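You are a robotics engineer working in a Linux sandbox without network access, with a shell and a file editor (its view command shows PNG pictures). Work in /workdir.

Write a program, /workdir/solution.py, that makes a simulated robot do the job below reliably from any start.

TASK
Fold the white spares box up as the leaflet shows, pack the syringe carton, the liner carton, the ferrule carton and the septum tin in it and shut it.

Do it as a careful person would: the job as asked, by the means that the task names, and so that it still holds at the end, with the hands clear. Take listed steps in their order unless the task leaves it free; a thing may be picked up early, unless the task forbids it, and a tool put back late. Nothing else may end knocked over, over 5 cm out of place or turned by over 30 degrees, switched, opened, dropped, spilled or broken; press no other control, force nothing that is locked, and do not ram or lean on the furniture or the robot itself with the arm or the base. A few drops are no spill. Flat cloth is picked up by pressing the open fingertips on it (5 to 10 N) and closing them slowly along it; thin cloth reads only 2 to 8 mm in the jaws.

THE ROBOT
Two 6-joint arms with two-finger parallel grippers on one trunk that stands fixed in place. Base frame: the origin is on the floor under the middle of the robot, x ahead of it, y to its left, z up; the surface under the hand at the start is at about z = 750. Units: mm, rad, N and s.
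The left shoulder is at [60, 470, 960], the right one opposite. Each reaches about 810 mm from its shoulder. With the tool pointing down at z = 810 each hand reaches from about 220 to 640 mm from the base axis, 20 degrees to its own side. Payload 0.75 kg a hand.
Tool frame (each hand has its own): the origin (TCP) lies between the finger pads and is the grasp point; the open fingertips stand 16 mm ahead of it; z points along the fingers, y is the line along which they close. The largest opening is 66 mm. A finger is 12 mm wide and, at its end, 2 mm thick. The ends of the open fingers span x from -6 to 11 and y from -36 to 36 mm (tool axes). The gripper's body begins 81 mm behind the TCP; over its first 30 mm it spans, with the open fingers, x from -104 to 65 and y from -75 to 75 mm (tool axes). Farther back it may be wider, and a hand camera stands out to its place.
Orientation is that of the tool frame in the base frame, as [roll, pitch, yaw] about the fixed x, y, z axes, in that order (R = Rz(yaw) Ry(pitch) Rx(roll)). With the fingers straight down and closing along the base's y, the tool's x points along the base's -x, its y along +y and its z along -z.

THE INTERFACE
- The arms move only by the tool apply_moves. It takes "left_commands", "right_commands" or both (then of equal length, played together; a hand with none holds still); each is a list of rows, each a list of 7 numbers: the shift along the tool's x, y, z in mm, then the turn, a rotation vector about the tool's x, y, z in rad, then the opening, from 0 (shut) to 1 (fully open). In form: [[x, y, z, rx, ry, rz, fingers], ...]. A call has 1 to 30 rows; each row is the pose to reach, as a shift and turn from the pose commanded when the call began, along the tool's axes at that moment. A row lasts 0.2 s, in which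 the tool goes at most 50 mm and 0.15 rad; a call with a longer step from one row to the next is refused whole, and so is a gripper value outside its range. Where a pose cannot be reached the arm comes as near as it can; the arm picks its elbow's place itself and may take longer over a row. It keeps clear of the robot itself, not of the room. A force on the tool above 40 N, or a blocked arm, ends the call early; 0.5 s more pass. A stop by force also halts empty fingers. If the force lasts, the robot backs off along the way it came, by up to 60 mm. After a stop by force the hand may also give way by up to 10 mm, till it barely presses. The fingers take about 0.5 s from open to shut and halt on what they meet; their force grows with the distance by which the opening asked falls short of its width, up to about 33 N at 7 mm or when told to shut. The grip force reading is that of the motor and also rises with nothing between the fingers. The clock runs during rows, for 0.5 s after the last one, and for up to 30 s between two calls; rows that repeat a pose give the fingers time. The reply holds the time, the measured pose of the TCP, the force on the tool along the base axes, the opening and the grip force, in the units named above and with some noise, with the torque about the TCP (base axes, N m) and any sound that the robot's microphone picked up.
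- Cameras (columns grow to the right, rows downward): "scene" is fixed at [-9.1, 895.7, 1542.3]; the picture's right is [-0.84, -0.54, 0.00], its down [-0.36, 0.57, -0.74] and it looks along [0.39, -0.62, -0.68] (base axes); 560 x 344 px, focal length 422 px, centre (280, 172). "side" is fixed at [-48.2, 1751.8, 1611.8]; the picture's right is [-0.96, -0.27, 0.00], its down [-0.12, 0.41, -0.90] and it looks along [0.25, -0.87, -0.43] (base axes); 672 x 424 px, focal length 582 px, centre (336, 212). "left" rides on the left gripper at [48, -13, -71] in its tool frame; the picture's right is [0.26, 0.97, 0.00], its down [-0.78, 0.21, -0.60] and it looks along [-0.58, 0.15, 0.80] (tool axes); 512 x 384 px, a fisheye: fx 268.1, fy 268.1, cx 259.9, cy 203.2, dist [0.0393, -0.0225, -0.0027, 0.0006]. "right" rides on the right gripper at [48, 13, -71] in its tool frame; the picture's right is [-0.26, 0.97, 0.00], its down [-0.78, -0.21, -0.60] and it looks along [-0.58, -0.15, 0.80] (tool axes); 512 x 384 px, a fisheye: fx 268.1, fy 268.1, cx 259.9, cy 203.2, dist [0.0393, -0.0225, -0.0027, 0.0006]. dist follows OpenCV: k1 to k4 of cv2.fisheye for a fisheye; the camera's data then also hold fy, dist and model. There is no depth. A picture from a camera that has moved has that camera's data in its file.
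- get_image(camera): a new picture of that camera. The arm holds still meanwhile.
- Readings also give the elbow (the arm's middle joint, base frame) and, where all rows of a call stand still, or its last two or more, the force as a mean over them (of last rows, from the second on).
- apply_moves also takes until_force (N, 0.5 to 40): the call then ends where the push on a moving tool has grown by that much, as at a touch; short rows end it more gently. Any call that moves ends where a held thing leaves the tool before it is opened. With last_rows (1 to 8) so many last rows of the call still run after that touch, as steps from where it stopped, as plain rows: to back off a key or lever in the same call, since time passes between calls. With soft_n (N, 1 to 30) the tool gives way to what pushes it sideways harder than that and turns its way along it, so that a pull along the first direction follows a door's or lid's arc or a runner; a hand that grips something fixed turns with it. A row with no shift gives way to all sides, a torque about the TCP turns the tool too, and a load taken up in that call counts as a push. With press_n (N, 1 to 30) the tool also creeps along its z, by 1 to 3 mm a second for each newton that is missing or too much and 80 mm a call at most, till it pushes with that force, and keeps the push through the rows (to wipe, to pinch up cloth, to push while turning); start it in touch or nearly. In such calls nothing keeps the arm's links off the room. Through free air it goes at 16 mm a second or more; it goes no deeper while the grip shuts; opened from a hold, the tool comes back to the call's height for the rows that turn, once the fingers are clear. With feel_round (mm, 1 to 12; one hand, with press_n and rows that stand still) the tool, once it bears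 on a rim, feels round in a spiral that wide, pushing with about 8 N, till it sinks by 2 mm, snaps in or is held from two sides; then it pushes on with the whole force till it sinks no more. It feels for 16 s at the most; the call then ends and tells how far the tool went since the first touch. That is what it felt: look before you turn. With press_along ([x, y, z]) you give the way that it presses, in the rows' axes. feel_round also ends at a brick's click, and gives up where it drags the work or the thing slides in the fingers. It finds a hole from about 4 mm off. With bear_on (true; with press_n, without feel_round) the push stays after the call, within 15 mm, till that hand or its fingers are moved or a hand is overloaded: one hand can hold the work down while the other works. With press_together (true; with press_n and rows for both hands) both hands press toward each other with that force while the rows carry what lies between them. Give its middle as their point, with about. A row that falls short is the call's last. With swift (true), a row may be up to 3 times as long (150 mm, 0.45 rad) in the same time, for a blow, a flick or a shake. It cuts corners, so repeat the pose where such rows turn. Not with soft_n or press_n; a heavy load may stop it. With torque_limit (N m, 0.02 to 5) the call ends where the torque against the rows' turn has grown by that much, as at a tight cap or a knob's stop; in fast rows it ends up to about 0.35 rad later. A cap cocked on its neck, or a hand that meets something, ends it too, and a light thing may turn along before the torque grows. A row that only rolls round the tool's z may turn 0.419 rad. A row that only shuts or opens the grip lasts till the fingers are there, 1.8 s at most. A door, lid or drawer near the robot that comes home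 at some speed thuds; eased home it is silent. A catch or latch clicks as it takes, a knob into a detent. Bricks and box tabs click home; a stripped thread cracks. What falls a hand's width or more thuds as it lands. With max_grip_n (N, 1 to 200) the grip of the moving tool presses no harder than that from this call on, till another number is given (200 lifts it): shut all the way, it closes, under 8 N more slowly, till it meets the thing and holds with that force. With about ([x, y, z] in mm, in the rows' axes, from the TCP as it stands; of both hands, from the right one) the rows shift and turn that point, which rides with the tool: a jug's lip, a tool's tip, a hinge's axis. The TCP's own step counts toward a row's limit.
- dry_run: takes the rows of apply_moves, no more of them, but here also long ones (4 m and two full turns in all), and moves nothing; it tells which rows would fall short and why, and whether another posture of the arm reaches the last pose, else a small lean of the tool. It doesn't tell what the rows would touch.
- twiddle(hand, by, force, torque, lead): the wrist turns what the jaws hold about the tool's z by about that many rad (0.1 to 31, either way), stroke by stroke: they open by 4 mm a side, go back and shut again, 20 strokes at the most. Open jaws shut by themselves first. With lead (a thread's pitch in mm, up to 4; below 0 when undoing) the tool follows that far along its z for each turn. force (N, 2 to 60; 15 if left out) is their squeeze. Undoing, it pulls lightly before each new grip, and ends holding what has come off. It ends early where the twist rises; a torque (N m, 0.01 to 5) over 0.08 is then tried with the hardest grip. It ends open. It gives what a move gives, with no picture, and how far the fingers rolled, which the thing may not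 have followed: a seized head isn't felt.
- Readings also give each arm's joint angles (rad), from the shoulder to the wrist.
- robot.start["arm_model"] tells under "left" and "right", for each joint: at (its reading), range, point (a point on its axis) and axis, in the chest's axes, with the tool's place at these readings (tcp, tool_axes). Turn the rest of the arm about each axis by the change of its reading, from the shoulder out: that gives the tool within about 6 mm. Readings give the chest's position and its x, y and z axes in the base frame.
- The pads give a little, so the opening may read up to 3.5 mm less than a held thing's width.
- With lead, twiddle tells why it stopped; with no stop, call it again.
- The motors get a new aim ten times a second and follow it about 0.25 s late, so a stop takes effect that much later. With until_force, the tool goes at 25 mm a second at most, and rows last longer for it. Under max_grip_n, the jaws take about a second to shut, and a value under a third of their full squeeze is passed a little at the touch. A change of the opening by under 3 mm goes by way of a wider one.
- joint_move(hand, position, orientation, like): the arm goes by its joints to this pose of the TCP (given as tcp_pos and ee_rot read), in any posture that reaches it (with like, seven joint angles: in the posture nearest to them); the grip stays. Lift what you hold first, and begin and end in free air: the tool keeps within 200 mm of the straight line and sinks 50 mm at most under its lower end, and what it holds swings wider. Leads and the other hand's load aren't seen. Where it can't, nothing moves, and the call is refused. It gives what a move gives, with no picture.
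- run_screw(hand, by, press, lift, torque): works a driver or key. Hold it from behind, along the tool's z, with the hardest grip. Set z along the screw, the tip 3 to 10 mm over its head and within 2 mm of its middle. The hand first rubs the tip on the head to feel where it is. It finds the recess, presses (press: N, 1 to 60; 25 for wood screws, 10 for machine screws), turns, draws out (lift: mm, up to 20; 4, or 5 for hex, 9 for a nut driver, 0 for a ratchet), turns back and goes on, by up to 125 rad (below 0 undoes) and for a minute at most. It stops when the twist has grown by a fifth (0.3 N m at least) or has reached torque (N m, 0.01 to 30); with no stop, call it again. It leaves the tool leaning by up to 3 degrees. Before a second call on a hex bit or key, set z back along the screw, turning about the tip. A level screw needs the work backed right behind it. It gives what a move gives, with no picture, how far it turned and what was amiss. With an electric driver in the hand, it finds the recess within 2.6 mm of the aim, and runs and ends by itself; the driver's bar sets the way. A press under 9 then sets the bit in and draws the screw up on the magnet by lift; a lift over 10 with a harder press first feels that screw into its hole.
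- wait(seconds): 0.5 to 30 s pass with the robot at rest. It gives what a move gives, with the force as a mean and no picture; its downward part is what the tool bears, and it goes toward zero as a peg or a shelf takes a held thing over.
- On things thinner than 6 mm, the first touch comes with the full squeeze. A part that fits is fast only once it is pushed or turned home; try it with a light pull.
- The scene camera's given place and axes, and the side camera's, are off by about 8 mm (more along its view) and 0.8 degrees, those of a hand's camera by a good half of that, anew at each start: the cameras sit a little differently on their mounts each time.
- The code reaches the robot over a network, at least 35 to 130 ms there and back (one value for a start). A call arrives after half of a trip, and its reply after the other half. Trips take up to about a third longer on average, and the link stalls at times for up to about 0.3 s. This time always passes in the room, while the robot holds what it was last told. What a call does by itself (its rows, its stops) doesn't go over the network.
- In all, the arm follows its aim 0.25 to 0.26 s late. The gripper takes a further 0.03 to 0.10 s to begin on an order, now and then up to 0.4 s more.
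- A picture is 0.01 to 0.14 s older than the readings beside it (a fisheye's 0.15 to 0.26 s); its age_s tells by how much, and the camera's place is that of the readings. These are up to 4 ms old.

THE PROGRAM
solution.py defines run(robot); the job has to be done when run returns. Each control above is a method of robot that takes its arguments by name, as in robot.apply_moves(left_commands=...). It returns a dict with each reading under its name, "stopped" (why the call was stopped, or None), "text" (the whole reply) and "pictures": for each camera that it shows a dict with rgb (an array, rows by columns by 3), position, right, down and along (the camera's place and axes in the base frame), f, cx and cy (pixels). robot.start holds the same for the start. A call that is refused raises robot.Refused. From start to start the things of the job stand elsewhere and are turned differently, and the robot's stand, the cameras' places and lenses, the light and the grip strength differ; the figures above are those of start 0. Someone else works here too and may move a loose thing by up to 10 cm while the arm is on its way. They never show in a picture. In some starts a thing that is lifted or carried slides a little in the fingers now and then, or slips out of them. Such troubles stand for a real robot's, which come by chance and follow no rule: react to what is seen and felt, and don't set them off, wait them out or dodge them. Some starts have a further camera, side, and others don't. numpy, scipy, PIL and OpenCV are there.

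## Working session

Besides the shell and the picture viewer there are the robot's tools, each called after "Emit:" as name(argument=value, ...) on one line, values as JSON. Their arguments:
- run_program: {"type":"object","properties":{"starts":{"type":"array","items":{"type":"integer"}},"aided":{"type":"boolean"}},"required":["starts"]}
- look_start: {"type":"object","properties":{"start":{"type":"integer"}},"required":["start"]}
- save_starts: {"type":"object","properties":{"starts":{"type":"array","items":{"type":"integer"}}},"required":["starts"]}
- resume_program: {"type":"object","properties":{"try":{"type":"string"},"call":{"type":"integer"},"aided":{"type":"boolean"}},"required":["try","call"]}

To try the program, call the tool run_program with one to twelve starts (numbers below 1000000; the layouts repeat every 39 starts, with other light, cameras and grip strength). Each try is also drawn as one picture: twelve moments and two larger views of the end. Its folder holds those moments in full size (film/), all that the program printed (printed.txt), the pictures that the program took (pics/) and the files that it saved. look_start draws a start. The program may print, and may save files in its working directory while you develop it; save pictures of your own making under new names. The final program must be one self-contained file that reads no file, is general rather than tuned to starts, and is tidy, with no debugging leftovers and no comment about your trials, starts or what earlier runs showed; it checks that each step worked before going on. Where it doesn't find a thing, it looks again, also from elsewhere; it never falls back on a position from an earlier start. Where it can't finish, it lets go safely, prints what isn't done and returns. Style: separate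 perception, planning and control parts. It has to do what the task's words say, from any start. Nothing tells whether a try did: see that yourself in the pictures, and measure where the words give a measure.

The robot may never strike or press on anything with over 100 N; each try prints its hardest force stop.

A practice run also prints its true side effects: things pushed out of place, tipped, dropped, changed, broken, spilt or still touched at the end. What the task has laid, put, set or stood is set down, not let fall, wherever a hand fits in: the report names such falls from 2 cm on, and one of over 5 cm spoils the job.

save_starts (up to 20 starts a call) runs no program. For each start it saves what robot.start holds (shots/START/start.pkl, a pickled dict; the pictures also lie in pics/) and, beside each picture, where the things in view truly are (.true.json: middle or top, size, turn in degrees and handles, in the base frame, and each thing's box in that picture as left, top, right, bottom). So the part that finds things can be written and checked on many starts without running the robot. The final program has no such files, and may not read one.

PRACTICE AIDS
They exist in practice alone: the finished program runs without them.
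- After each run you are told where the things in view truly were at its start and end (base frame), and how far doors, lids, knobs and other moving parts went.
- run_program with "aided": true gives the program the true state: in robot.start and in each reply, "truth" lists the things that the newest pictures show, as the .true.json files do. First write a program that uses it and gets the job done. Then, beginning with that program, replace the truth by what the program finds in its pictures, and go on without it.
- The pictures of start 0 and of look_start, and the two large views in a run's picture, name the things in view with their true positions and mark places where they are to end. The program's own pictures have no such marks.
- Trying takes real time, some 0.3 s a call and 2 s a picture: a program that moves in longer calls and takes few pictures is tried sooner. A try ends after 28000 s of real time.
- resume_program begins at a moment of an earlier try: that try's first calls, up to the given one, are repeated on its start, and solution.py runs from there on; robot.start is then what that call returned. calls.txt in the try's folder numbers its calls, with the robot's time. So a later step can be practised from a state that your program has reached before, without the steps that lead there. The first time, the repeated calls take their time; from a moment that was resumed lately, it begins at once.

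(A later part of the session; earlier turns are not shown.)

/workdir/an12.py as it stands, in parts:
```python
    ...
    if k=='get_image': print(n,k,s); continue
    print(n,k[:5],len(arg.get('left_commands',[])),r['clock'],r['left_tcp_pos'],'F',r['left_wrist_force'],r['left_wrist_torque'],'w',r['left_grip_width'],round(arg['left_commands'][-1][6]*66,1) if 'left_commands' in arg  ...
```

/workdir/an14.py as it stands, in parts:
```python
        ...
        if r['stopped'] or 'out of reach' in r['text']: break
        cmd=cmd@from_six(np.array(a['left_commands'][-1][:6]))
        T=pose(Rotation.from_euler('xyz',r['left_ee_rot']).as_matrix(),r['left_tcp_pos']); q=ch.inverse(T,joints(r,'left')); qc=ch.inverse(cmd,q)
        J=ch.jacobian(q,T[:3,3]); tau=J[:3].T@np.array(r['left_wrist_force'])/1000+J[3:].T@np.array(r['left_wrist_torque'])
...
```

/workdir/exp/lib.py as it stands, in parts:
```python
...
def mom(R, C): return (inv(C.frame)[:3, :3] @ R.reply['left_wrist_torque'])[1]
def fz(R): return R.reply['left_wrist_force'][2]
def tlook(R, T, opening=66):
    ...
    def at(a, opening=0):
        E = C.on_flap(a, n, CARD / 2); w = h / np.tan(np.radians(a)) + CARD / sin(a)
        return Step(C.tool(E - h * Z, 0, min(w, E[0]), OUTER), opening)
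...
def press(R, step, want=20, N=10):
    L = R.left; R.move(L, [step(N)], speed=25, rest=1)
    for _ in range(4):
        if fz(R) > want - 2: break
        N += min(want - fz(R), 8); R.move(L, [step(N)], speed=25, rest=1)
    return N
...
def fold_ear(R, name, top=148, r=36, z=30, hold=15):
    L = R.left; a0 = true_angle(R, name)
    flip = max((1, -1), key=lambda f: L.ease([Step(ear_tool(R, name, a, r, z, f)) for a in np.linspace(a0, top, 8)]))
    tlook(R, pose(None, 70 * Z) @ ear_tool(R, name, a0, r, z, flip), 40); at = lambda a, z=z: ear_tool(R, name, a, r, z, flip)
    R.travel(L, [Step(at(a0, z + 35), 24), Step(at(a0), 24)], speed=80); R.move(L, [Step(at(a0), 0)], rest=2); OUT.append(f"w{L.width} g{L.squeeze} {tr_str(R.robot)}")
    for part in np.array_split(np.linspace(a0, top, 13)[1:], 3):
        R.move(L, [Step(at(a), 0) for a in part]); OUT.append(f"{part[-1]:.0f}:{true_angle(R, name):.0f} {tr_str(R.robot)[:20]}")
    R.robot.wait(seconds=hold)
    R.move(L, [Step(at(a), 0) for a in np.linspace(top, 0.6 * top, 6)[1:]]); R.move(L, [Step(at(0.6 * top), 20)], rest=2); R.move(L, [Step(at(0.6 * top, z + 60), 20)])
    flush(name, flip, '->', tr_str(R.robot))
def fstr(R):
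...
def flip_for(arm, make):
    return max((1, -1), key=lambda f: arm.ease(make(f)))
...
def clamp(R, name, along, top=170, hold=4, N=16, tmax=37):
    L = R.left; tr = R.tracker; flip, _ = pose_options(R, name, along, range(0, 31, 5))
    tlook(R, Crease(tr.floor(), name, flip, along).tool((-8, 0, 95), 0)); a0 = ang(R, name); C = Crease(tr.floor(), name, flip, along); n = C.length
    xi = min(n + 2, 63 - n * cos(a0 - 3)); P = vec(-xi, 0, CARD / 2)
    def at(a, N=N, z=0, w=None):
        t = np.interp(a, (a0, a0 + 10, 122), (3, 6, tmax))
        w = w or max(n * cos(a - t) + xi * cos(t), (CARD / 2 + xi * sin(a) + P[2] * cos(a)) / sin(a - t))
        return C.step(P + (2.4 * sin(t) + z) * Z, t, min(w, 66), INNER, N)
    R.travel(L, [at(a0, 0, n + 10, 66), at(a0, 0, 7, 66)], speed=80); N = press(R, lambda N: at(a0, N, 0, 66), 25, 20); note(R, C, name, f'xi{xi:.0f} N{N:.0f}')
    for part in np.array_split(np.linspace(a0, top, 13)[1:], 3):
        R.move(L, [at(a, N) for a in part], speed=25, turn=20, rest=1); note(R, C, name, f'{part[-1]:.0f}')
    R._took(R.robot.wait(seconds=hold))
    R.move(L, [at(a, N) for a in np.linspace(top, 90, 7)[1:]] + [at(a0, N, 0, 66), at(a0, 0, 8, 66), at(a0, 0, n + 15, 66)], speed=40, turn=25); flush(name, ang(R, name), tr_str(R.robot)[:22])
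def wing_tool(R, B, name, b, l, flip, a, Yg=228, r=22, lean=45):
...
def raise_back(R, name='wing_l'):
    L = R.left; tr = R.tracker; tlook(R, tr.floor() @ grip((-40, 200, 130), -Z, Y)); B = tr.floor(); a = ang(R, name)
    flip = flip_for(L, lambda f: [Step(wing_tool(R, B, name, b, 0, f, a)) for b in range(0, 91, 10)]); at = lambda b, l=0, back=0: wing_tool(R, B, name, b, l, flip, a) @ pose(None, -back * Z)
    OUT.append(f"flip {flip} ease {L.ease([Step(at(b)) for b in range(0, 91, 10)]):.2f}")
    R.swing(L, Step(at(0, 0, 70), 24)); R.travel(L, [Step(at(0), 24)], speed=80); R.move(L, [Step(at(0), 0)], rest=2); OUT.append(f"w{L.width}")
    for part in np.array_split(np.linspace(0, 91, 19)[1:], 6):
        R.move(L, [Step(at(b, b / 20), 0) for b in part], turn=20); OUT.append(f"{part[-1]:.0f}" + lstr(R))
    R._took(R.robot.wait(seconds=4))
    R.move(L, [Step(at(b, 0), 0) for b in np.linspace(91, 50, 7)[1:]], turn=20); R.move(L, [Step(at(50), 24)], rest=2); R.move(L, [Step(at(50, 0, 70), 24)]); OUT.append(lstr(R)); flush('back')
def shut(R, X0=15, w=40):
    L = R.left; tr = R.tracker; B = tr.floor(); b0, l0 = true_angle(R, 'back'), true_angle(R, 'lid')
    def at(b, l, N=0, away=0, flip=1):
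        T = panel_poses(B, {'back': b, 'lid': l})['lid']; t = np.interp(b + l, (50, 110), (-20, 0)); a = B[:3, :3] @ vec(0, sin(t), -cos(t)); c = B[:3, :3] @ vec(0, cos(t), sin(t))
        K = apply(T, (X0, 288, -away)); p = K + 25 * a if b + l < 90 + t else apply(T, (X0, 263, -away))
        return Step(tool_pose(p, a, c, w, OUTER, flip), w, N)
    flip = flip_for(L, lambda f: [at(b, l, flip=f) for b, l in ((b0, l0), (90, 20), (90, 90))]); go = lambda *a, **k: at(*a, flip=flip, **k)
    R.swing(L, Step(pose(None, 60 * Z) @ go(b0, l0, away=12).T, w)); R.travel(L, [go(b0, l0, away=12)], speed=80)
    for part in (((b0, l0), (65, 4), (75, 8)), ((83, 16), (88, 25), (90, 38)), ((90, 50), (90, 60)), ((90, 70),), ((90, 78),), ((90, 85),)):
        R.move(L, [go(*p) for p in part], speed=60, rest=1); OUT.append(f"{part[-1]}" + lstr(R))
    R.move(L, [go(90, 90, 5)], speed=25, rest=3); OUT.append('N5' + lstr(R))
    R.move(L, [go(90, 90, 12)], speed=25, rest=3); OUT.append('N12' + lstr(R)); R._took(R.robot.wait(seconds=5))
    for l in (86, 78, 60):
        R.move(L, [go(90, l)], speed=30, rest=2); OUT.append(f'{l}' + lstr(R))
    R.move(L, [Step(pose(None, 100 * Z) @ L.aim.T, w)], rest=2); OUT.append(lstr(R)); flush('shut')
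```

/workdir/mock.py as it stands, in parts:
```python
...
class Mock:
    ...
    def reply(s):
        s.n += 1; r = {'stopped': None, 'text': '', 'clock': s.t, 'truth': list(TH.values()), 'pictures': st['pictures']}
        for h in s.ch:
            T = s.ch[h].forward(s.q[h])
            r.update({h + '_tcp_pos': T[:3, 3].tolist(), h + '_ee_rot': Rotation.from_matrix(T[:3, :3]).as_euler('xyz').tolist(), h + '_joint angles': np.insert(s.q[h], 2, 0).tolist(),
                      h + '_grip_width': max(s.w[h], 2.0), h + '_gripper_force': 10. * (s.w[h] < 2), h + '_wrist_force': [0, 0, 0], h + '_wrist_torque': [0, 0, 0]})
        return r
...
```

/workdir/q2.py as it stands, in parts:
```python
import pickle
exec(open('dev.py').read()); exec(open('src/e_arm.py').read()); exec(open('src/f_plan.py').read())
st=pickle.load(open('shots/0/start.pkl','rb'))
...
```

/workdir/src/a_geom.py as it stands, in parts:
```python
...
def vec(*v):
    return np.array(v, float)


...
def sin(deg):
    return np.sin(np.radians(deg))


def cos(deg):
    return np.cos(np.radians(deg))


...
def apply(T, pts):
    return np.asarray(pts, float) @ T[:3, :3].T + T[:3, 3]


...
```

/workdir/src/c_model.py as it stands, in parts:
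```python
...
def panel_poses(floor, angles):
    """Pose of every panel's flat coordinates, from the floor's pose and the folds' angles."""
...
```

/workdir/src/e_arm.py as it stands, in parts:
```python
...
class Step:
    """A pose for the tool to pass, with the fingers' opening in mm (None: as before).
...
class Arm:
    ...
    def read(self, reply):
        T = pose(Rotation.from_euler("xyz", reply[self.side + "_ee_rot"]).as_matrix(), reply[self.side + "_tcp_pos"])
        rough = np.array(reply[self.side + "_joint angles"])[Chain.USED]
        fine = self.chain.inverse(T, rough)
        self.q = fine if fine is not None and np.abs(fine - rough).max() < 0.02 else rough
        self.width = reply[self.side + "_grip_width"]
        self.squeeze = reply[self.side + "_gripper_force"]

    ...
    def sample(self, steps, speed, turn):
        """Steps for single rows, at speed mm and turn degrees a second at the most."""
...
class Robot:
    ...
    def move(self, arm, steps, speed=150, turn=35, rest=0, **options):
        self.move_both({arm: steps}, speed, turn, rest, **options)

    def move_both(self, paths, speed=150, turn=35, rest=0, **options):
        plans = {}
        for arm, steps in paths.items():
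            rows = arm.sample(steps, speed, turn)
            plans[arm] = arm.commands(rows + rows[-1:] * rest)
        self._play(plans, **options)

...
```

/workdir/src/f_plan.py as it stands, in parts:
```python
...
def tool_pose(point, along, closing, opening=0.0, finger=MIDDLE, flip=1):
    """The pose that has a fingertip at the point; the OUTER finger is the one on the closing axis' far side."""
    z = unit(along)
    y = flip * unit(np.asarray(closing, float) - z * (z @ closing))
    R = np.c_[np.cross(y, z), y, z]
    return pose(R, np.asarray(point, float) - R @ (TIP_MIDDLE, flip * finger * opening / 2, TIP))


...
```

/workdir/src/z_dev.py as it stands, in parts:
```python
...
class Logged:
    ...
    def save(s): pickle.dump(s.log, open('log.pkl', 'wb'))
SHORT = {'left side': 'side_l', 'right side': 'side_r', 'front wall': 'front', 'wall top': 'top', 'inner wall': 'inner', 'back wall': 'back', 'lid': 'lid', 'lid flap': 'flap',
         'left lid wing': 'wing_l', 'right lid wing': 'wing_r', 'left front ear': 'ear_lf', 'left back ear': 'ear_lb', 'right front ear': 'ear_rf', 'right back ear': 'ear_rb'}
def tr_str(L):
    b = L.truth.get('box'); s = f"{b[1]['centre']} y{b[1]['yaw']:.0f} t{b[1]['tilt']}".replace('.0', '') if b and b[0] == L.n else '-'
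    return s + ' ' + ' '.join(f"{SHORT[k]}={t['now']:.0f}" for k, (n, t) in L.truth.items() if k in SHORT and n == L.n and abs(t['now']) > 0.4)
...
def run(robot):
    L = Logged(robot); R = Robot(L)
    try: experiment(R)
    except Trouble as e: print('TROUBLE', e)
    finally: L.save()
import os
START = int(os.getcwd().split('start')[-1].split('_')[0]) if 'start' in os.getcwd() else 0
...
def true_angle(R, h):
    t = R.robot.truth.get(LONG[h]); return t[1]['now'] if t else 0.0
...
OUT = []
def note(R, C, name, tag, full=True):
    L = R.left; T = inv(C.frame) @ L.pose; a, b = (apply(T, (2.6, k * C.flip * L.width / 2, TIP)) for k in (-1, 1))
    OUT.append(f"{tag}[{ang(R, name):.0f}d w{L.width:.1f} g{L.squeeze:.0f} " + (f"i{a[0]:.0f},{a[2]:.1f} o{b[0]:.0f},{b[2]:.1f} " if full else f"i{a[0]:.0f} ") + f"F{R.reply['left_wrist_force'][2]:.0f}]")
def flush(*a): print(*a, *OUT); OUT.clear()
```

```bash
cd /workdir; python3 - <<'EOF'
import pickle, numpy as np
log = pickle.load(open('runs/070_start0/log.pkl', 'rb'))
for k, a, r in log[-8:]:
    if 'left_wrist_force' in r: print(k, len(a.get('left_commands', [])), np.round(r['left_wrist_force']), r['left_grip_width'], r['left_gripper_force'], np.round(r['left_tcp_pos'], 1), [t['now'] for t in r['truth'] if 'left lid wing' in t['name']])
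s = open('exp/lib.py').read()
s = s.replace("N = press(R, lambda N: at(a0, N, 0, 66), 25, 20)", "N = press(R, lambda N: at(a0, N, 0, 66), 21, 16)")
s = s.replace("""    for part in np.array_split(np.linspace(a0, top, 13)[1:], 3):
        R.move(L, [at(a, N) for a in part], speed=25, turn=20, rest=1); note(R, C, name, f'{part[-1]:.0f}')""", """    for part in np.array_split(np.linspace(a0, top, 13)[1:], 6):
        R.move(L, [at(a, N) for a in part], speed=25, turn=20); note(R, C, name, f'{part[-1]:.0f}N{N:.0f}'); N += np.clip(20 - fz(R), -6, 4)""")
open('exp/lib.py', 'w').write(s)
s = open('src/z_dev.py').read()
s = s.replace("    except Trouble as e: print('TROUBLE', e)\n    finally: L.save()\nRESUME", "    except Trouble as e: flush('TROUBLE', e)\n    finally: L.save()\nRESUME")
open('src/z_dev.py', 'w').write(s)
EOF
./mk e43
```

```text
apply_moves 2 [ 5. -3. 23.] 64.8 0.1 [352.7 456.1 769.9] [63.5]
apply_moves 2 [ 6. -4. 22.] 64.9 0.0 [352.3 456.3 770. ] [63.5]
apply_moves 2 [ 1. -3. 21.] 65.6 0.0 [352.2 456.4 770. ] [63.5]
apply_moves 8 [-13.   0.  16.] 47.3 0.1 [365.2 454.8 775.5] [93.6]
apply_moves 7 [-20.   2.  19.] 29.2 0.0 [375.5 454.3 772.1] [124.0]
apply_moves 5 [-21.   0.  22.] 10.8 4.3 [381.5 454.  766.1] [157.9]
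wait 0 [-16.  -0.  20.] 10.8 3.8 [382.5 453.8 766.3] [157.9]
apply_moves 21 [-6.  0. -2.] 19.3 0.1 [379.8 453.8 771. ] [128.8]
ok
```

Emit:
resume_program(try="068_start0", call=601, aided=true)

```text
start 0: the program ran to its end; ended at 1100 s after 20 calls; force stops 1, the hardest at 44 N; side effects: none; picture: runs/071_start0/film.png
truly, at the start (base frame, mm): white spares box middle [412.0, 257.0, 751.0], turned 0.0 degrees; syringe carton middle [466.0, -183.0, 764.0], turned -121.0 degrees; white spares box inside top [412.0, 259.0, 753.0], turned 0.0 degrees; liner carton middle [404.0, -131.0, 763.0], turned -126.0 degrees; ferrule carton middle [351.0, -59.0, 763.0], turned -119.0 degrees; septum tin middle [304.0, -132.0, 764.0], turned -123.0 degrees; grey picking tray middle [392.0, -135.0, 756.0], turned -123.0 degrees; white spares box left side middle [294.0, 257.0, 751.0], turned to 0.0 degrees (shut 90.0, open 0.0); white spares box front wall middle [413.0, 149.0, 751.0], turned to -0.0 degrees (shut 90.0, open 0.0); white spares box left front ear middle [295.0, 149.0, 751.0], turned to -0.0 degrees (shut 90.0, open 0.0); white spares box wall top middle [413.0, 119.0, 751.0], turned to -0.0 degrees (shut 90.0, open 0.0); white spares box inner wall middle [413.0, 90.0, 751.0], turned to -0.0 degrees (shut 90.0, open 0.0); white spares box back wall middle [412.0, 366.0, 751.0], turned to -0.0 degrees (shut 90.0, open 0.0); white spares box left back ear middle [294.0, 364.0, 751.0], turned to 0.0 degrees (shut 90.0, open 0.0); headspace cap middle [605.0, -64.0, 821.0], turned -90.0 degrees; white spares box right side middle [530.0, 258.0, 751.0], turned to 0.0 degrees (shut 90.0, open 0.0)
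truly, at the end (base frame, mm): white spares box middle [414.0, 218.0, 752.0], turned -6.0 degrees; syringe carton middle [466.0, -183.0, 764.0], turned -121.0 degrees; white spares box inside top [414.0, 220.0, 753.0], turned -6.0 degrees; liner carton middle [404.0, -131.0, 763.0], turned -126.0 degrees; ferrule carton middle [351.0, -59.0, 763.0], turned -119.0 degrees; septum tin middle [304.0, -132.0, 764.0], turned -123.0 degrees; white spares box left lid wing middle [351.0, 441.0, 772.0], turned to 89.7 degrees (shut 90.0, open 0.0); white spares box left front ear middle [343.0, 147.0, 779.0], turned to 89.6 degrees (shut 90.0, open 0.0); white spares box wall top middle [406.0, 140.0, 805.0], turned to 81.2 degrees (shut 90.0, open 0.0); white spares box inner wall middle [406.0, 144.0, 779.0], turned to 98.0 degrees (shut 90.0, open 0.0); white spares box front wall middle [405.0, 137.0, 778.0], turned to 89.5 degrees (shut 90.0, open 0.0); white spares box lid middle [437.0, 428.0, 751.0], turned to 0.0 degrees (shut 90.0, open 0.0); white spares box left side middle [323.0, 228.0, 778.0], turned to 88.9 degrees (shut 90.0, open 0.0); white spares box lid flap middle [445.0, 499.0, 773.0], turned to 101.9 degrees (shut 90.0, open 0.0); white spares box left back ear middle [360.0, 310.0, 779.0], turned to 76.5 degrees (shut 90.0, open 0.0); white spares box back wall middle [426.0, 326.0, 752.0], turned to -0.0 degrees (shut 90.0, open 0.0)
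truly, parts that move: white spares box left side turns from 90 (shut) to 0 (open) degrees: 0 at the start, 0 to 88.9 on the way, 88.9 at the end; white spares box front wall turns from 90 (shut) to 0 (open) degrees: -0 at the start, -0 to 90.5 on the way, 89.5 at the end; white spares box left front ear turns from 90 (shut) to 0 (open) degrees: -0 at the start, -0 to 90.6 on the way, 89.6 at the end; white spares box wall top turns from 90 (shut) to 0 (open) degrees: -0 at the start, -0 to 81.4 on the way, 81.2 at the end; white spares box inner wall turns from 90 (shut) to 0 (open) degrees: -0 at the start, -0 to 98 on the way, 98 at the end; white spares box back wall turns from 90 (shut) to 0 (open) degrees: -0 at the start, -0.1 to -0 on the way, -0 at the end; white spares box left back ear turns from 90 (shut) to 0 (open) degrees: 0 at the start, 0 to 76.5 on the way, 76.5 at the end; white spares box right side turns from 90 (shut) to 0 (open) degrees: 0 at the start, 0 to 88.9 on the way, 88.9 at the end
```

```bash
cd /workdir; cat $(ls -d runs/* | tail -1)/more.txt
```

```text
ridge r(-56,-65.2,54.3 F[-1, -2, 14]) see0.93
TROUBLE stopped in row 10 (left hand): the force on the tool passed its limit at 44 N (the readings are from after the stop); the commanded pose is now the measured one see0.94 xi41 N23[64d w64.9 g0 i-39,0.7 o26,4.1 F20] 81N23[74d w55.0 g0 i-36,1.3 o18,12.1 F8] 99N27[90d w47.5 g0 i-34,1.3 o9,20.1 F12] 117N31[108d w38.4 g0 i-34,1.6 o-2,23.6 F15] 134N35[120d w28.6 g0 i-32,1.4 o-9,19.4 F16] 152N39[135d w19.5 g0 i-30,1.5 o-15,13.8 F18] 170N41[155d w10.4 g6 i-29,1.4 o-21,8.1 F22]
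```

```bash
cd /workdir; python3 - <<'EOF'
s = open('exp/lib.py').read()
s = s.replace("""R.move(L, [at(a, N) for a in part], speed=25, turn=20); note(R, C, name, f'{part[-1]:.0f}N{N:.0f}'); N += np.clip(20 - fz(R), -6, 4)""", """R.move(L, [at(a, N) for a in part], speed=25, turn=20, late=True); note(R, C, name, f'{part[-1]:.0f}N{N:.0f}'); OUT.append(f"x{R.reply['left_wrist_force'][0]:.0f}")""").replace("np.linspace(a0, top, 13)[1:], 6)", "np.linspace(a0, top, 13)[1:], 3)")
s = s.replace("R.move(L, [at(a, N) for a in np.linspace(top, 90, 7)[1:]] + [at(a0, N, 0, 66), at(a0, 0, 8, 66), at(a0, 0, n + 15, 66)], speed=40, turn=25)", "R.move(L, [at(top, 8)] + [at(a, 6) for a in np.linspace(top, 90, 7)[1:]] + [at(a0 + 10, 0, 8, 66), at(a0, 0, n + 15, 66)], speed=40, turn=25, late=True)")
open('exp/lib.py', 'w').write(s)
s = open('src/e_arm.py').read()
s = s.replace('''    def move_both(self, paths, speed=150, turn=35, rest=0, **options):
        plans = {}
        for arm, steps in paths.items():
            rows = arm.sample(steps, speed, turn)
''', '''    def move_both(self, paths, speed=150, turn=35, rest=0, late=False, **options):
        """With late, the fingers get their orders a row later, and so keep in step with the slower arm."""
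        plans = {}
        for arm, steps in paths.items():
            rows = arm.sample(steps, speed, turn)
            if late:
                rows = [Step(now.T, before.opening, now.push) for before, now in zip([arm.aim] + rows, rows)] + rows[-1:]
''')
open('src/e_arm.py', 'w').write(s)
EOF
./mk e43
```

```text
ok
```

Emit:
resume_program(try="068_start0", call=601, aided=true)

```text
start 0: the program ran to its end; ended at 1216 s after 73 calls; force stops 0; side effects: none; picture: runs/072_start0/film.png
truly, at the start (base frame, mm): white spares box middle [412.0, 257.0, 751.0], turned 0.0 degrees; syringe carton middle [466.0, -183.0, 764.0], turned -121.0 degrees; white spares box inside top [412.0, 259.0, 753.0], turned 0.0 degrees; liner carton middle [404.0, -131.0, 763.0], turned -126.0 degrees; ferrule carton middle [351.0, -59.0, 763.0], turned -119.0 degrees; septum tin middle [304.0, -132.0, 764.0], turned -123.0 degrees; grey picking tray middle [392.0, -135.0, 756.0], turned -123.0 degrees; white spares box left side middle [294.0, 257.0, 751.0], turned to 0.0 degrees (shut 90.0, open 0.0); white spares box front wall middle [413.0, 149.0, 751.0], turned to -0.0 degrees (shut 90.0, open 0.0); white spares box left front ear middle [295.0, 149.0, 751.0], turned to -0.0 degrees (shut 90.0, open 0.0); white spares box wall top middle [413.0, 119.0, 751.0], turned to -0.0 degrees (shut 90.0, open 0.0); white spares box inner wall middle [413.0, 90.0, 751.0], turned to -0.0 degrees (shut 90.0, open 0.0); white spares box back wall middle [412.0, 366.0, 751.0], turned to -0.0 degrees (shut 90.0, open 0.0); white spares box left back ear middle [294.0, 364.0, 751.0], turned to 0.0 degrees (shut 90.0, open 0.0); headspace cap middle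 [605.0, -64.0, 821.0], turned -90.0 degrees; white spares box right side middle [530.0, 258.0, 751.0], turned to 0.0 degrees (shut 90.0, open 0.0)
truly, at the end (base frame, mm): white spares box middle [415.0, 216.0, 751.0], turned -8.0 degrees; syringe carton middle [466.0, -183.0, 764.0], turned -121.0 degrees; white spares box inside top [415.0, 218.0, 753.0], turned -8.0 degrees; liner carton middle [404.0, -131.0, 763.0], turned -126.0 degrees; ferrule carton middle [351.0, -59.0, 763.0], turned -119.0 degrees; septum tin middle [304.0, -132.0, 764.0], turned -123.0 degrees; white spares box front wall middle [404.0, 135.0, 778.0], turned to 89.5 degrees (shut 90.0, open 0.0); white spares box inner wall middle [405.0, 142.0, 779.0], turned to 98.5 degrees (shut 90.0, open 0.0); white spares box wall top middle [404.0, 139.0, 805.0], turned to 80.6 degrees (shut 90.0, open 0.0); white spares box left side middle [324.0, 229.0, 778.0], turned to 89.3 degrees (shut 90.0, open 0.0); white spares box left back ear middle [363.0, 300.0, 778.0], turned to 94.1 degrees (shut 90.0, open 0.0); white spares box right side middle [506.0, 204.0, 778.0], turned to 89.4 degrees (shut 90.0, open 0.0); white spares box back wall middle [429.0, 320.0, 766.0], turned to 31.8 degrees (shut 90.0, open 0.0); white spares box right back ear middle [487.0, 284.0, 778.0], turned to 93.5 degrees (shut 90.0, open 0.0); vial cap middle [604.0, 157.0, 782.0], turned -90.0 degrees; vial cap middle [604.0, 99.0, 782.0], turned -90.0 degrees
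truly, parts that move: white spares box left side turns from 90 (shut) to 0 (open) degrees: 0 at the start, 0 to 89.4 on the way, 89.3 at the end; white spares box front wall turns from 90 (shut) to 0 (open) degrees: -0 at the start, -0 to 90.5 on the way, 89.5 at the end; white spares box left front ear turns from 90 (shut) to 0 (open) degrees: -0 at the start, -0 to 90.6 on the way, 89.6 at the end; white spares box wall top turns from 90 (shut) to 0 (open) degrees: -0 at the start, -0 to 81.4 on the way, 80.6 at the end; white spares box inner wall turns from 90 (shut) to 0 (open) degrees: -0 at the start, -0 to 98.5 on the way, 98.5 at the end; white spares box back wall turns from 90 (shut) to 0 (open) degrees: -0 at the start, -1.6 to 90.2 on the way, 31.8 at the end; white spares box left back ear turns from 90 (shut) to 0 (open) degrees: 0 at the start, 0 to 159.7 on the way, 94.1 at the end; white spares box right side turns from 90 (shut) to 0 (open) degrees: 0 at the start, 0 to 89.5 on the way, 89.4 at the end
```

```bash
cd /workdir; cat $(ls -d runs/* | tail -1)/more.txt
```

```text
ridge r(-56,-66.4,54.0 F[-6, -9, 14]) see0.93
wing_l 91.4 [414, 217, 751] y-7 t0 see0.94 xi41 N23[64d w64.7 g0 i-38,0.8 o26,4.3 F22] 99N23[91d w46.9 g0 i-36,1.1 o7,19.8 F12] x-15 134N23[121d w29.3 g0 i-34,1.7 o-11,19.9 F15] x-15 170N23[157d w10.8 g14 i-33,1.6 o-25,8.4 F17] x-20
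ear_lb -1 -> [414, 217, 751] y-7 t0 side_l=89 front=90 ear_lf=90 top=81 inner=98 ear_lb=94 side_r=89 ear_rb=83 wing_l=91 see0.90 w1.9 g32.9 [414, 217, 751] y-7 t0 side_l=89 front=90 ear_lf=90 top=81 inner=98 ear_lb=76 ear_rb=83 wing_l=91 104:104 [414, 217, 751] y-7  132:132 [414, 217, 751] y-7  160:159 [414, 217, 751] y-7 
ear_rb -1 -> [415, 218, 752] y-7 t0 side_l=89 front=90 ear_lf=90 top=81 inner=98 ear_lb=94 side_r=90 ear_rb=94 ear_rf=90 see0.87 w1.9 g33.4 [414, 217, 751] y-7 t0 side_l=89 front=90 ear_lf=90 top=81 inner=98 ear_lb=94 side_r=89 ear_rb=83 ear_rf=90 109:108 [414, 218, 752] y-7  134:134 [414, 218, 752] y-7  160:158 [414, 218, 752] y-7 
STATE wings call 641
back see0.90 flip -1 ease 0.50 w3.3 15[b7 l6 f102 w92,96 e94,94 s89,90 414,218,2 F-7] 30[b19 l10 f102 w91,96 e94,94 s89,90 414,219,3 F-7] 46[b34 l11 f102 w91,96 e94,94 s89,90 415,219,4 F-9] 61[b54 l7 f102 w91,96 e94,94 s89,90 415,219,2 F-2] 76[b73 l5 f102 w92,96 e94,94 s89,90 415,218,2 F-1] 91[b89 l5 f102 w92,96 e94,94 s89,90 415,218,1 F1] [b39 l0 f102 w91,96 e94,94 s89,90 415,217,0 F-9]
STATE back call 656
shut see0.91 (75, 8)[b24 l-0 f102 w91,96 e94,94 s89,90 415,216,1 F-3] (90, 38)[b32 l-0 f102 w91,96 e94,94 s89,89 415,216,1 F0] (90, 60)[b32 l-0 f102 w91,96 e94,94 s89,89 415,216,0 F0] (90, 70)[b32 l-0 f102 w91,96 e94,94 s89,89 415,216,0 F2] (90, 78)[b32 l-0 f102 w91,96 e94,94 s89,89 415,216,0 F5] (90, 85)[b32 l-0 f102 w91,96 e94,94 s89,89 415,216,0 F5] N5[b32 l-0 f102 w91,96 e94,94 s89,89 415,216,0 F5] N12[b32 l-0 f102 w91,96 e94,94 s89,89 415,216,0 F4] 86[b32 l-0 f102 w91,96 e94,94 s89,89 415,216,0 F-5] 78[b32 l-0 f102 w91,96 e94,94 s89,89 415,216,0 F-7] 60[b32 l-0 f102 w91,96 e94,94 s89,89 415,216,0 F-9] [b32 l-0 f102 w91,96 e94,94 s89,89 415,216,0 F-9]
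STATE shut call 674
```

```bash
cd /workdir; python3 - <<'EOF'
s = open('exp/lib.py').read()
a = s.index("        T = panel_poses(B, {'back': b, 'lid': l})['lid']; t = np.interp"); b = s.index("    flip = flip_for(L, lambda f: [at(b, l, flip=f)")
s = s[:a] + """        T = panel_poses(B, {'back': b, 'lid': l})['lid']; t = np.interp(b + l, (40, 120), (-35, 0)); a = B[:3, :3] @ vec(0, sin(t), -cos(t)); c = B[:3, :3] @ vec(0, cos(t), sin(t))
        p = apply(T, (X0, 288, 0)) + 28 * a + 12 * c if b + l < 105 + t else apply(T, (X0, 260, 0)) + 4.8 * c * sin(b + l)
        return Step(tool_pose(p + away * c, a, B[:3, 0], flip=flip), w, N)
""" + s[b:]
s = s.replace("def shut(R, X0=15, w=40):", "def shut(R, X0=0, w=60):").replace("((b0, l0), (65, 4), (75, 8))", "((b0, l0), (52, 2), (65, 4), (75, 8))")
s = s.replace("R.move(L, [Step(at(b, 0), 0) for b in np.linspace(91, 50, 7)[1:]], turn=20); R.move(L, [Step(at(50), 24)], rest=2); R.move(L, [Step(at(50, 0, 70), 24)])", "R.move(L, [Step(at(b, 0), 0) for b in np.linspace(91, 44, 7)[1:]], turn=25); R.move(L, [Step(at(44), 24)], rest=2); R.move(L, [Step(at(44, 0, 70), 24)])")
s = s.replace("np.linspace(0, 91, 19)[1:], 6)", "np.linspace(0, 91, 19)[1:], 2)")
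s = s.replace("OUT.append(f\"{part[-1]:.0f}:{true_angle(R, name):.0f} {tr_str(R.robot)[:20]}\")", "OUT.append(f\"{part[-1]:.0f}:{true_angle(R, name):.0f}\")").replace("OUT.append(f\"w{L.width} g{L.squeeze} {tr_str(R.robot)}\")", "OUT.append(f\"w{L.width}\")").replace("flush(name, flip, '->', tr_str(R.robot))", "flush(name, flip, '->', true_angle(R, name), tr_str(R.robot)[:20])")
open('exp/lib.py', 'w').write(s)
EOF
./mk e43;  python3 mock.py 0 2>&1 | tail -3
```

```text
ok
mock end 120 s 66 calls
```

Emit:
resume_program(try="068_start0", call=601, aided=true)

```text
start 0: the program ran to its end; ended at 1216 s after 70 calls; force stops 0; side effects: none; picture: runs/073_start0/film.png
truly, at the start (base frame, mm): white spares box middle [412.0, 257.0, 751.0], turned 0.0 degrees; syringe carton middle [466.0, -183.0, 764.0], turned -121.0 degrees; white spares box inside top [412.0, 259.0, 753.0], turned 0.0 degrees; liner carton middle [404.0, -131.0, 763.0], turned -126.0 degrees; ferrule carton middle [351.0, -59.0, 763.0], turned -119.0 degrees; septum tin middle [304.0, -132.0, 764.0], turned -123.0 degrees; grey picking tray middle [392.0, -135.0, 756.0], turned -123.0 degrees; white spares box left side middle [294.0, 257.0, 751.0], turned to 0.0 degrees (shut 90.0, open 0.0); white spares box front wall middle [413.0, 149.0, 751.0], turned to -0.0 degrees (shut 90.0, open 0.0); white spares box left front ear middle [295.0, 149.0, 751.0], turned to -0.0 degrees (shut 90.0, open 0.0); white spares box wall top middle [413.0, 119.0, 751.0], turned to -0.0 degrees (shut 90.0, open 0.0); white spares box inner wall middle [413.0, 90.0, 751.0], turned to -0.0 degrees (shut 90.0, open 0.0); white spares box back wall middle [412.0, 366.0,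 751.0], turned to -0.0 degrees (shut 90.0, open 0.0); white spares box left back ear middle [294.0, 364.0, 751.0], turned to 0.0 degrees (shut 90.0, open 0.0); headspace cap middle [605.0, -64.0, 821.0], turned -90.0 degrees; white spares box right side middle [530.0, 258.0, 751.0], turned to 0.0 degrees (shut 90.0, open 0.0)
truly, at the end (base frame, mm): white spares box middle [409.0, 229.0, 751.0], turned -6.0 degrees; syringe carton middle [466.0, -183.0, 764.0], turned -121.0 degrees; white spares box inside top [410.0, 230.0, 753.0], turned -6.0 degrees; liner carton middle [404.0, -131.0, 763.0], turned -126.0 degrees; ferrule carton middle [351.0, -59.0, 763.0], turned -119.0 degrees; septum tin middle [304.0, -132.0, 764.0], turned -123.0 degrees; white spares box front wall middle [401.0, 147.0, 778.0], turned to 89.7 degrees (shut 90.0, open 0.0); white spares box inner wall middle [402.0, 154.0, 780.0], turned to 103.8 degrees (shut 90.0, open 0.0); white spares box wall top middle [402.0, 151.0, 805.0], turned to 75.2 degrees (shut 90.0, open 0.0); white spares box lid flap middle [404.0, 180.0, 801.0], turned to 101.7 degrees (shut 90.0, open 0.0); white spares box left side middle [317.0, 238.0, 778.0], turned to 88.2 degrees (shut 90.0, open 0.0); white spares box left lid wing middle [331.0, 256.0, 793.0], turned to 109.1 degrees (shut 90.0, open 0.0); white spares box lid middle [412.0, 254.0, 812.0], turned to 103.5 degrees (shut 90.0, open 0.0); white spares box left back ear middle [326.0, 286.0, 778.0], turned to 172.0 degrees (shut 90.0, open 0.0); white spares box right side middle [501.0, 219.0, 778.0], turned to 88.2 degrees (shut 90.0, open 0.0); white spares box right lid wing middle [491.0, 240.0, 793.0], turned to 109.5 degrees (shut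 90.0, open 0.0)
truly, parts that move: white spares box left side turns from 90 (shut) to 0 (open) degrees: 0 at the start, 0 to 89.3 on the way, 88.2 at the end; white spares box front wall turns from 90 (shut) to 0 (open) degrees: -0 at the start, -0 to 90.5 on the way, 89.7 at the end; white spares box left front ear turns from 90 (shut) to 0 (open) degrees: -0 at the start, -0 to 90.5 on the way, 90 at the end; white spares box wall top turns from 90 (shut) to 0 (open) degrees: -0 at the start, -0 to 81.4 on the way, 75.2 at the end; white spares box inner wall turns from 90 (shut) to 0 (open) degrees: -0 at the start, -0 to 103.8 on the way, 103.8 at the end; white spares box back wall turns from 90 (shut) to 0 (open) degrees: -0 at the start, -1.6 to 88 on the way, 34.5 at the end; white spares box left back ear turns from 90 (shut) to 0 (open) degrees: 0 at the start, 0 to 172 on the way, 172 at the end; white spares box right side turns from 90 (shut) to 0 (open) degrees: 0 at the start, 0 to 89.4 on the way, 88.2 at the end
```

```bash
cd /workdir; tail -n 4 $(ls -d runs/* | tail -1)/more.txt
```

```text
back see0.95 flip -1 ease 0.49 w2.8 46[b33 l11 f102 w91,96 e94,94 s89,89 413,221,4 F-10] 91[b87 l6 f102 w92,96 e94,94 s89,89 414,219,2 F0] [b38 l0 f102 w90,96 e94,94 s89,89 414,219,1 F-9]
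STATE back call 653
shut see0.87 (75, 8)[b34 l42 f112 w90,96 e94,94 s89,89 413,215,0 F9] (90, 38)[b34 l85 f102 w104,109 e157,94 s89,89 410,218,0 F2] (90, 60)[b34 l98 f102 w104,110 e157,94 s89,89 410,221,0 F3] (90, 70)[b34 l100 f102 w100,108 e157,94 s89,89 410,224,0 F3] (90, 78)[b34 l103 f102 w104,106 e157,94 s89,89 412,226,0 F7] (90, 85)[b34 l107 f102 w115,116 e157,94 s89,89 411,226,0 F11] N5[b34 l109 f102 w131,132 e157,94 s88,88 411,226,0 F20] N12[b34 l109 f102 w133,134 e157,94 s88,88 411,226,0 F18] 86[b34 l106 f102 w118,118 e157,94 s88,88 410,228,0 F-6] 78[b34 l104 f102 w109,110 e157,94 s88,88 409,229,0 F-8] 60[b34 l104 f102 w109,110 e157,94 s88,88 409,229,0 F-8] [b34 l104 f102 w109,110 e172,94 s88,88 409,229,0 F-8]
STATE shut call 671
```

```bash
cd /workdir; ls; ls runs | tail -5; wc -l src/*.py exp/lib.py; cat exp/e43.py; cat runs/073_start0/more.txt | tail -40
```

```text
__pycache__
an1.py
an10.py
an11.py
an12.py
an13.py
an14.py
an15.py
an16.py
an17.py
an2.py
an3.py
an4.py
an5.py
an6.py
an7.py
an8.py
an9.py
cal.pkl
dev.py
exp
fit0.py
geo.py
lay.py
mk
mock.py
ortho.py
pics
q1.py
q2.py
runs
shots
show
solution.py
src
start0
summ.py
t1.py
t2.py
v
069_start0
070_start0
071_start0
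072_start0
073_start0
  139 src/a_geom.py
   79 src/b_kin.py
   77 src/c_model.py
  392 src/d_see.py
  214 src/e_arm.py
   39 src/f_plan.py
   86 src/z_dev.py
  246 exp/lib.py
 1272 total
RESUME = '/workdir/runs/068_start0/state_flap.pkl'
def experiment(R):
    tr, L, Rt = R.tracker, R.left, R.right
    assert true_angle(R, 'flap') > 95
    R.move(Rt, [Step(pose(None, 30 * Z) @ Rt.aim.T)]); tlook(R, tr.floor() @ grip((0, 60, 150), -Z, Y)); ridge_pin(R, 20)
    clamp(R, 'wing_l', -18)
    for e in ('ear_lb', 'ear_rb'): fold_ear(R, e, 160, 39, 37, 5)
    save_state(R, 'wings')
    raise_back(R); save_state(R, 'back')
    tlook(R, tr.floor() @ grip((0, -20, 170), -Z, Y)); B = tr.floor()
    rt = lambda x, z, N=0: Step(B @ tool_pose(FW(vec(x, -55, z)), (0, .7, -.7), (0, -.7, -.7), flip=-1), 0.5, N)
    R.move(Rt, [Step(pose(None, 20 * Z) @ Rt.aim.T), rt(25, 70), rt(20, 25), rt(4, 25)], speed=60)
    shut(R); save_state(R, 'shut')
ridge r(-56,-66.0,54.5 F[-2, -3, 13]) see0.93
wing_l 91.1 [414, 217, 751] y-7 t0 see0.94 xi41 N28[64d w65.4 g0 i-39,0.9 o26,4.2 F20] 99N28[86d w51.8 g0 i-36,1.0 o11,22.0 F17] x-18 134N28[122d w29.0 g0 i-34,1.6 o-11,19.7 F14] x-18 170N28[156d w10.9 g7 i-34,1.6 o-25,8.5 F18] x-19
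ear_lb -1 -> 94.5 [413, 219, 751] y-6  see0.94 w2.0 104:104 132:131 160:159
ear_rb -1 -> 94.0 [413, 219, 752] y-6  see0.89 w1.7 109:108 134:134 160:158
STATE wings call 642
back see0.95 flip -1 ease 0.49 w2.8 46[b33 l11 f102 w91,96 e94,94 s89,89 413,221,4 F-10] 91[b87 l6 f102 w92,96 e94,94 s89,89 414,219,2 F0] [b38 l0 f102 w90,96 e94,94 s89,89 414,219,1 F-9]
STATE back call 653
shut see0.87 (75, 8)[b34 l42 f112 w90,96 e94,94 s89,89 413,215,0 F9] (90, 38)[b34 l85 f102 w104,109 e157,94 s89,89 410,218,0 F2] (90, 60)[b34 l98 f102 w104,110 e157,94 s89,89 410,221,0 F3] (90, 70)[b34 l100 f102 w100,108 e157,94 s89,89 410,224,0 F3] (90, 78)[b34 l103 f102 w104,106 e157,94 s89,89 412,226,0 F7] (90, 85)[b34 l107 f102 w115,116 e157,94 s89,89 411,226,0 F11] N5[b34 l109 f102 w131,132 e157,94 s88,88 411,226,0 F20] N12[b34 l109 f102 w133,134 e157,94 s88,88 411,226,0 F18] 86[b34 l106 f102 w118,118 e157,94 s88,88 410,228,0 F-6] 78[b34 l104 f102 w109,110 e157,94 s88,88 409,229,0 F-8] 60[b34 l104 f102 w109,110 e157,94 s88,88 409,229,0 F-8] [b34 l104 f102 w109,110 e172,94 s88,88 409,229,0 F-8]
STATE shut call 671
```

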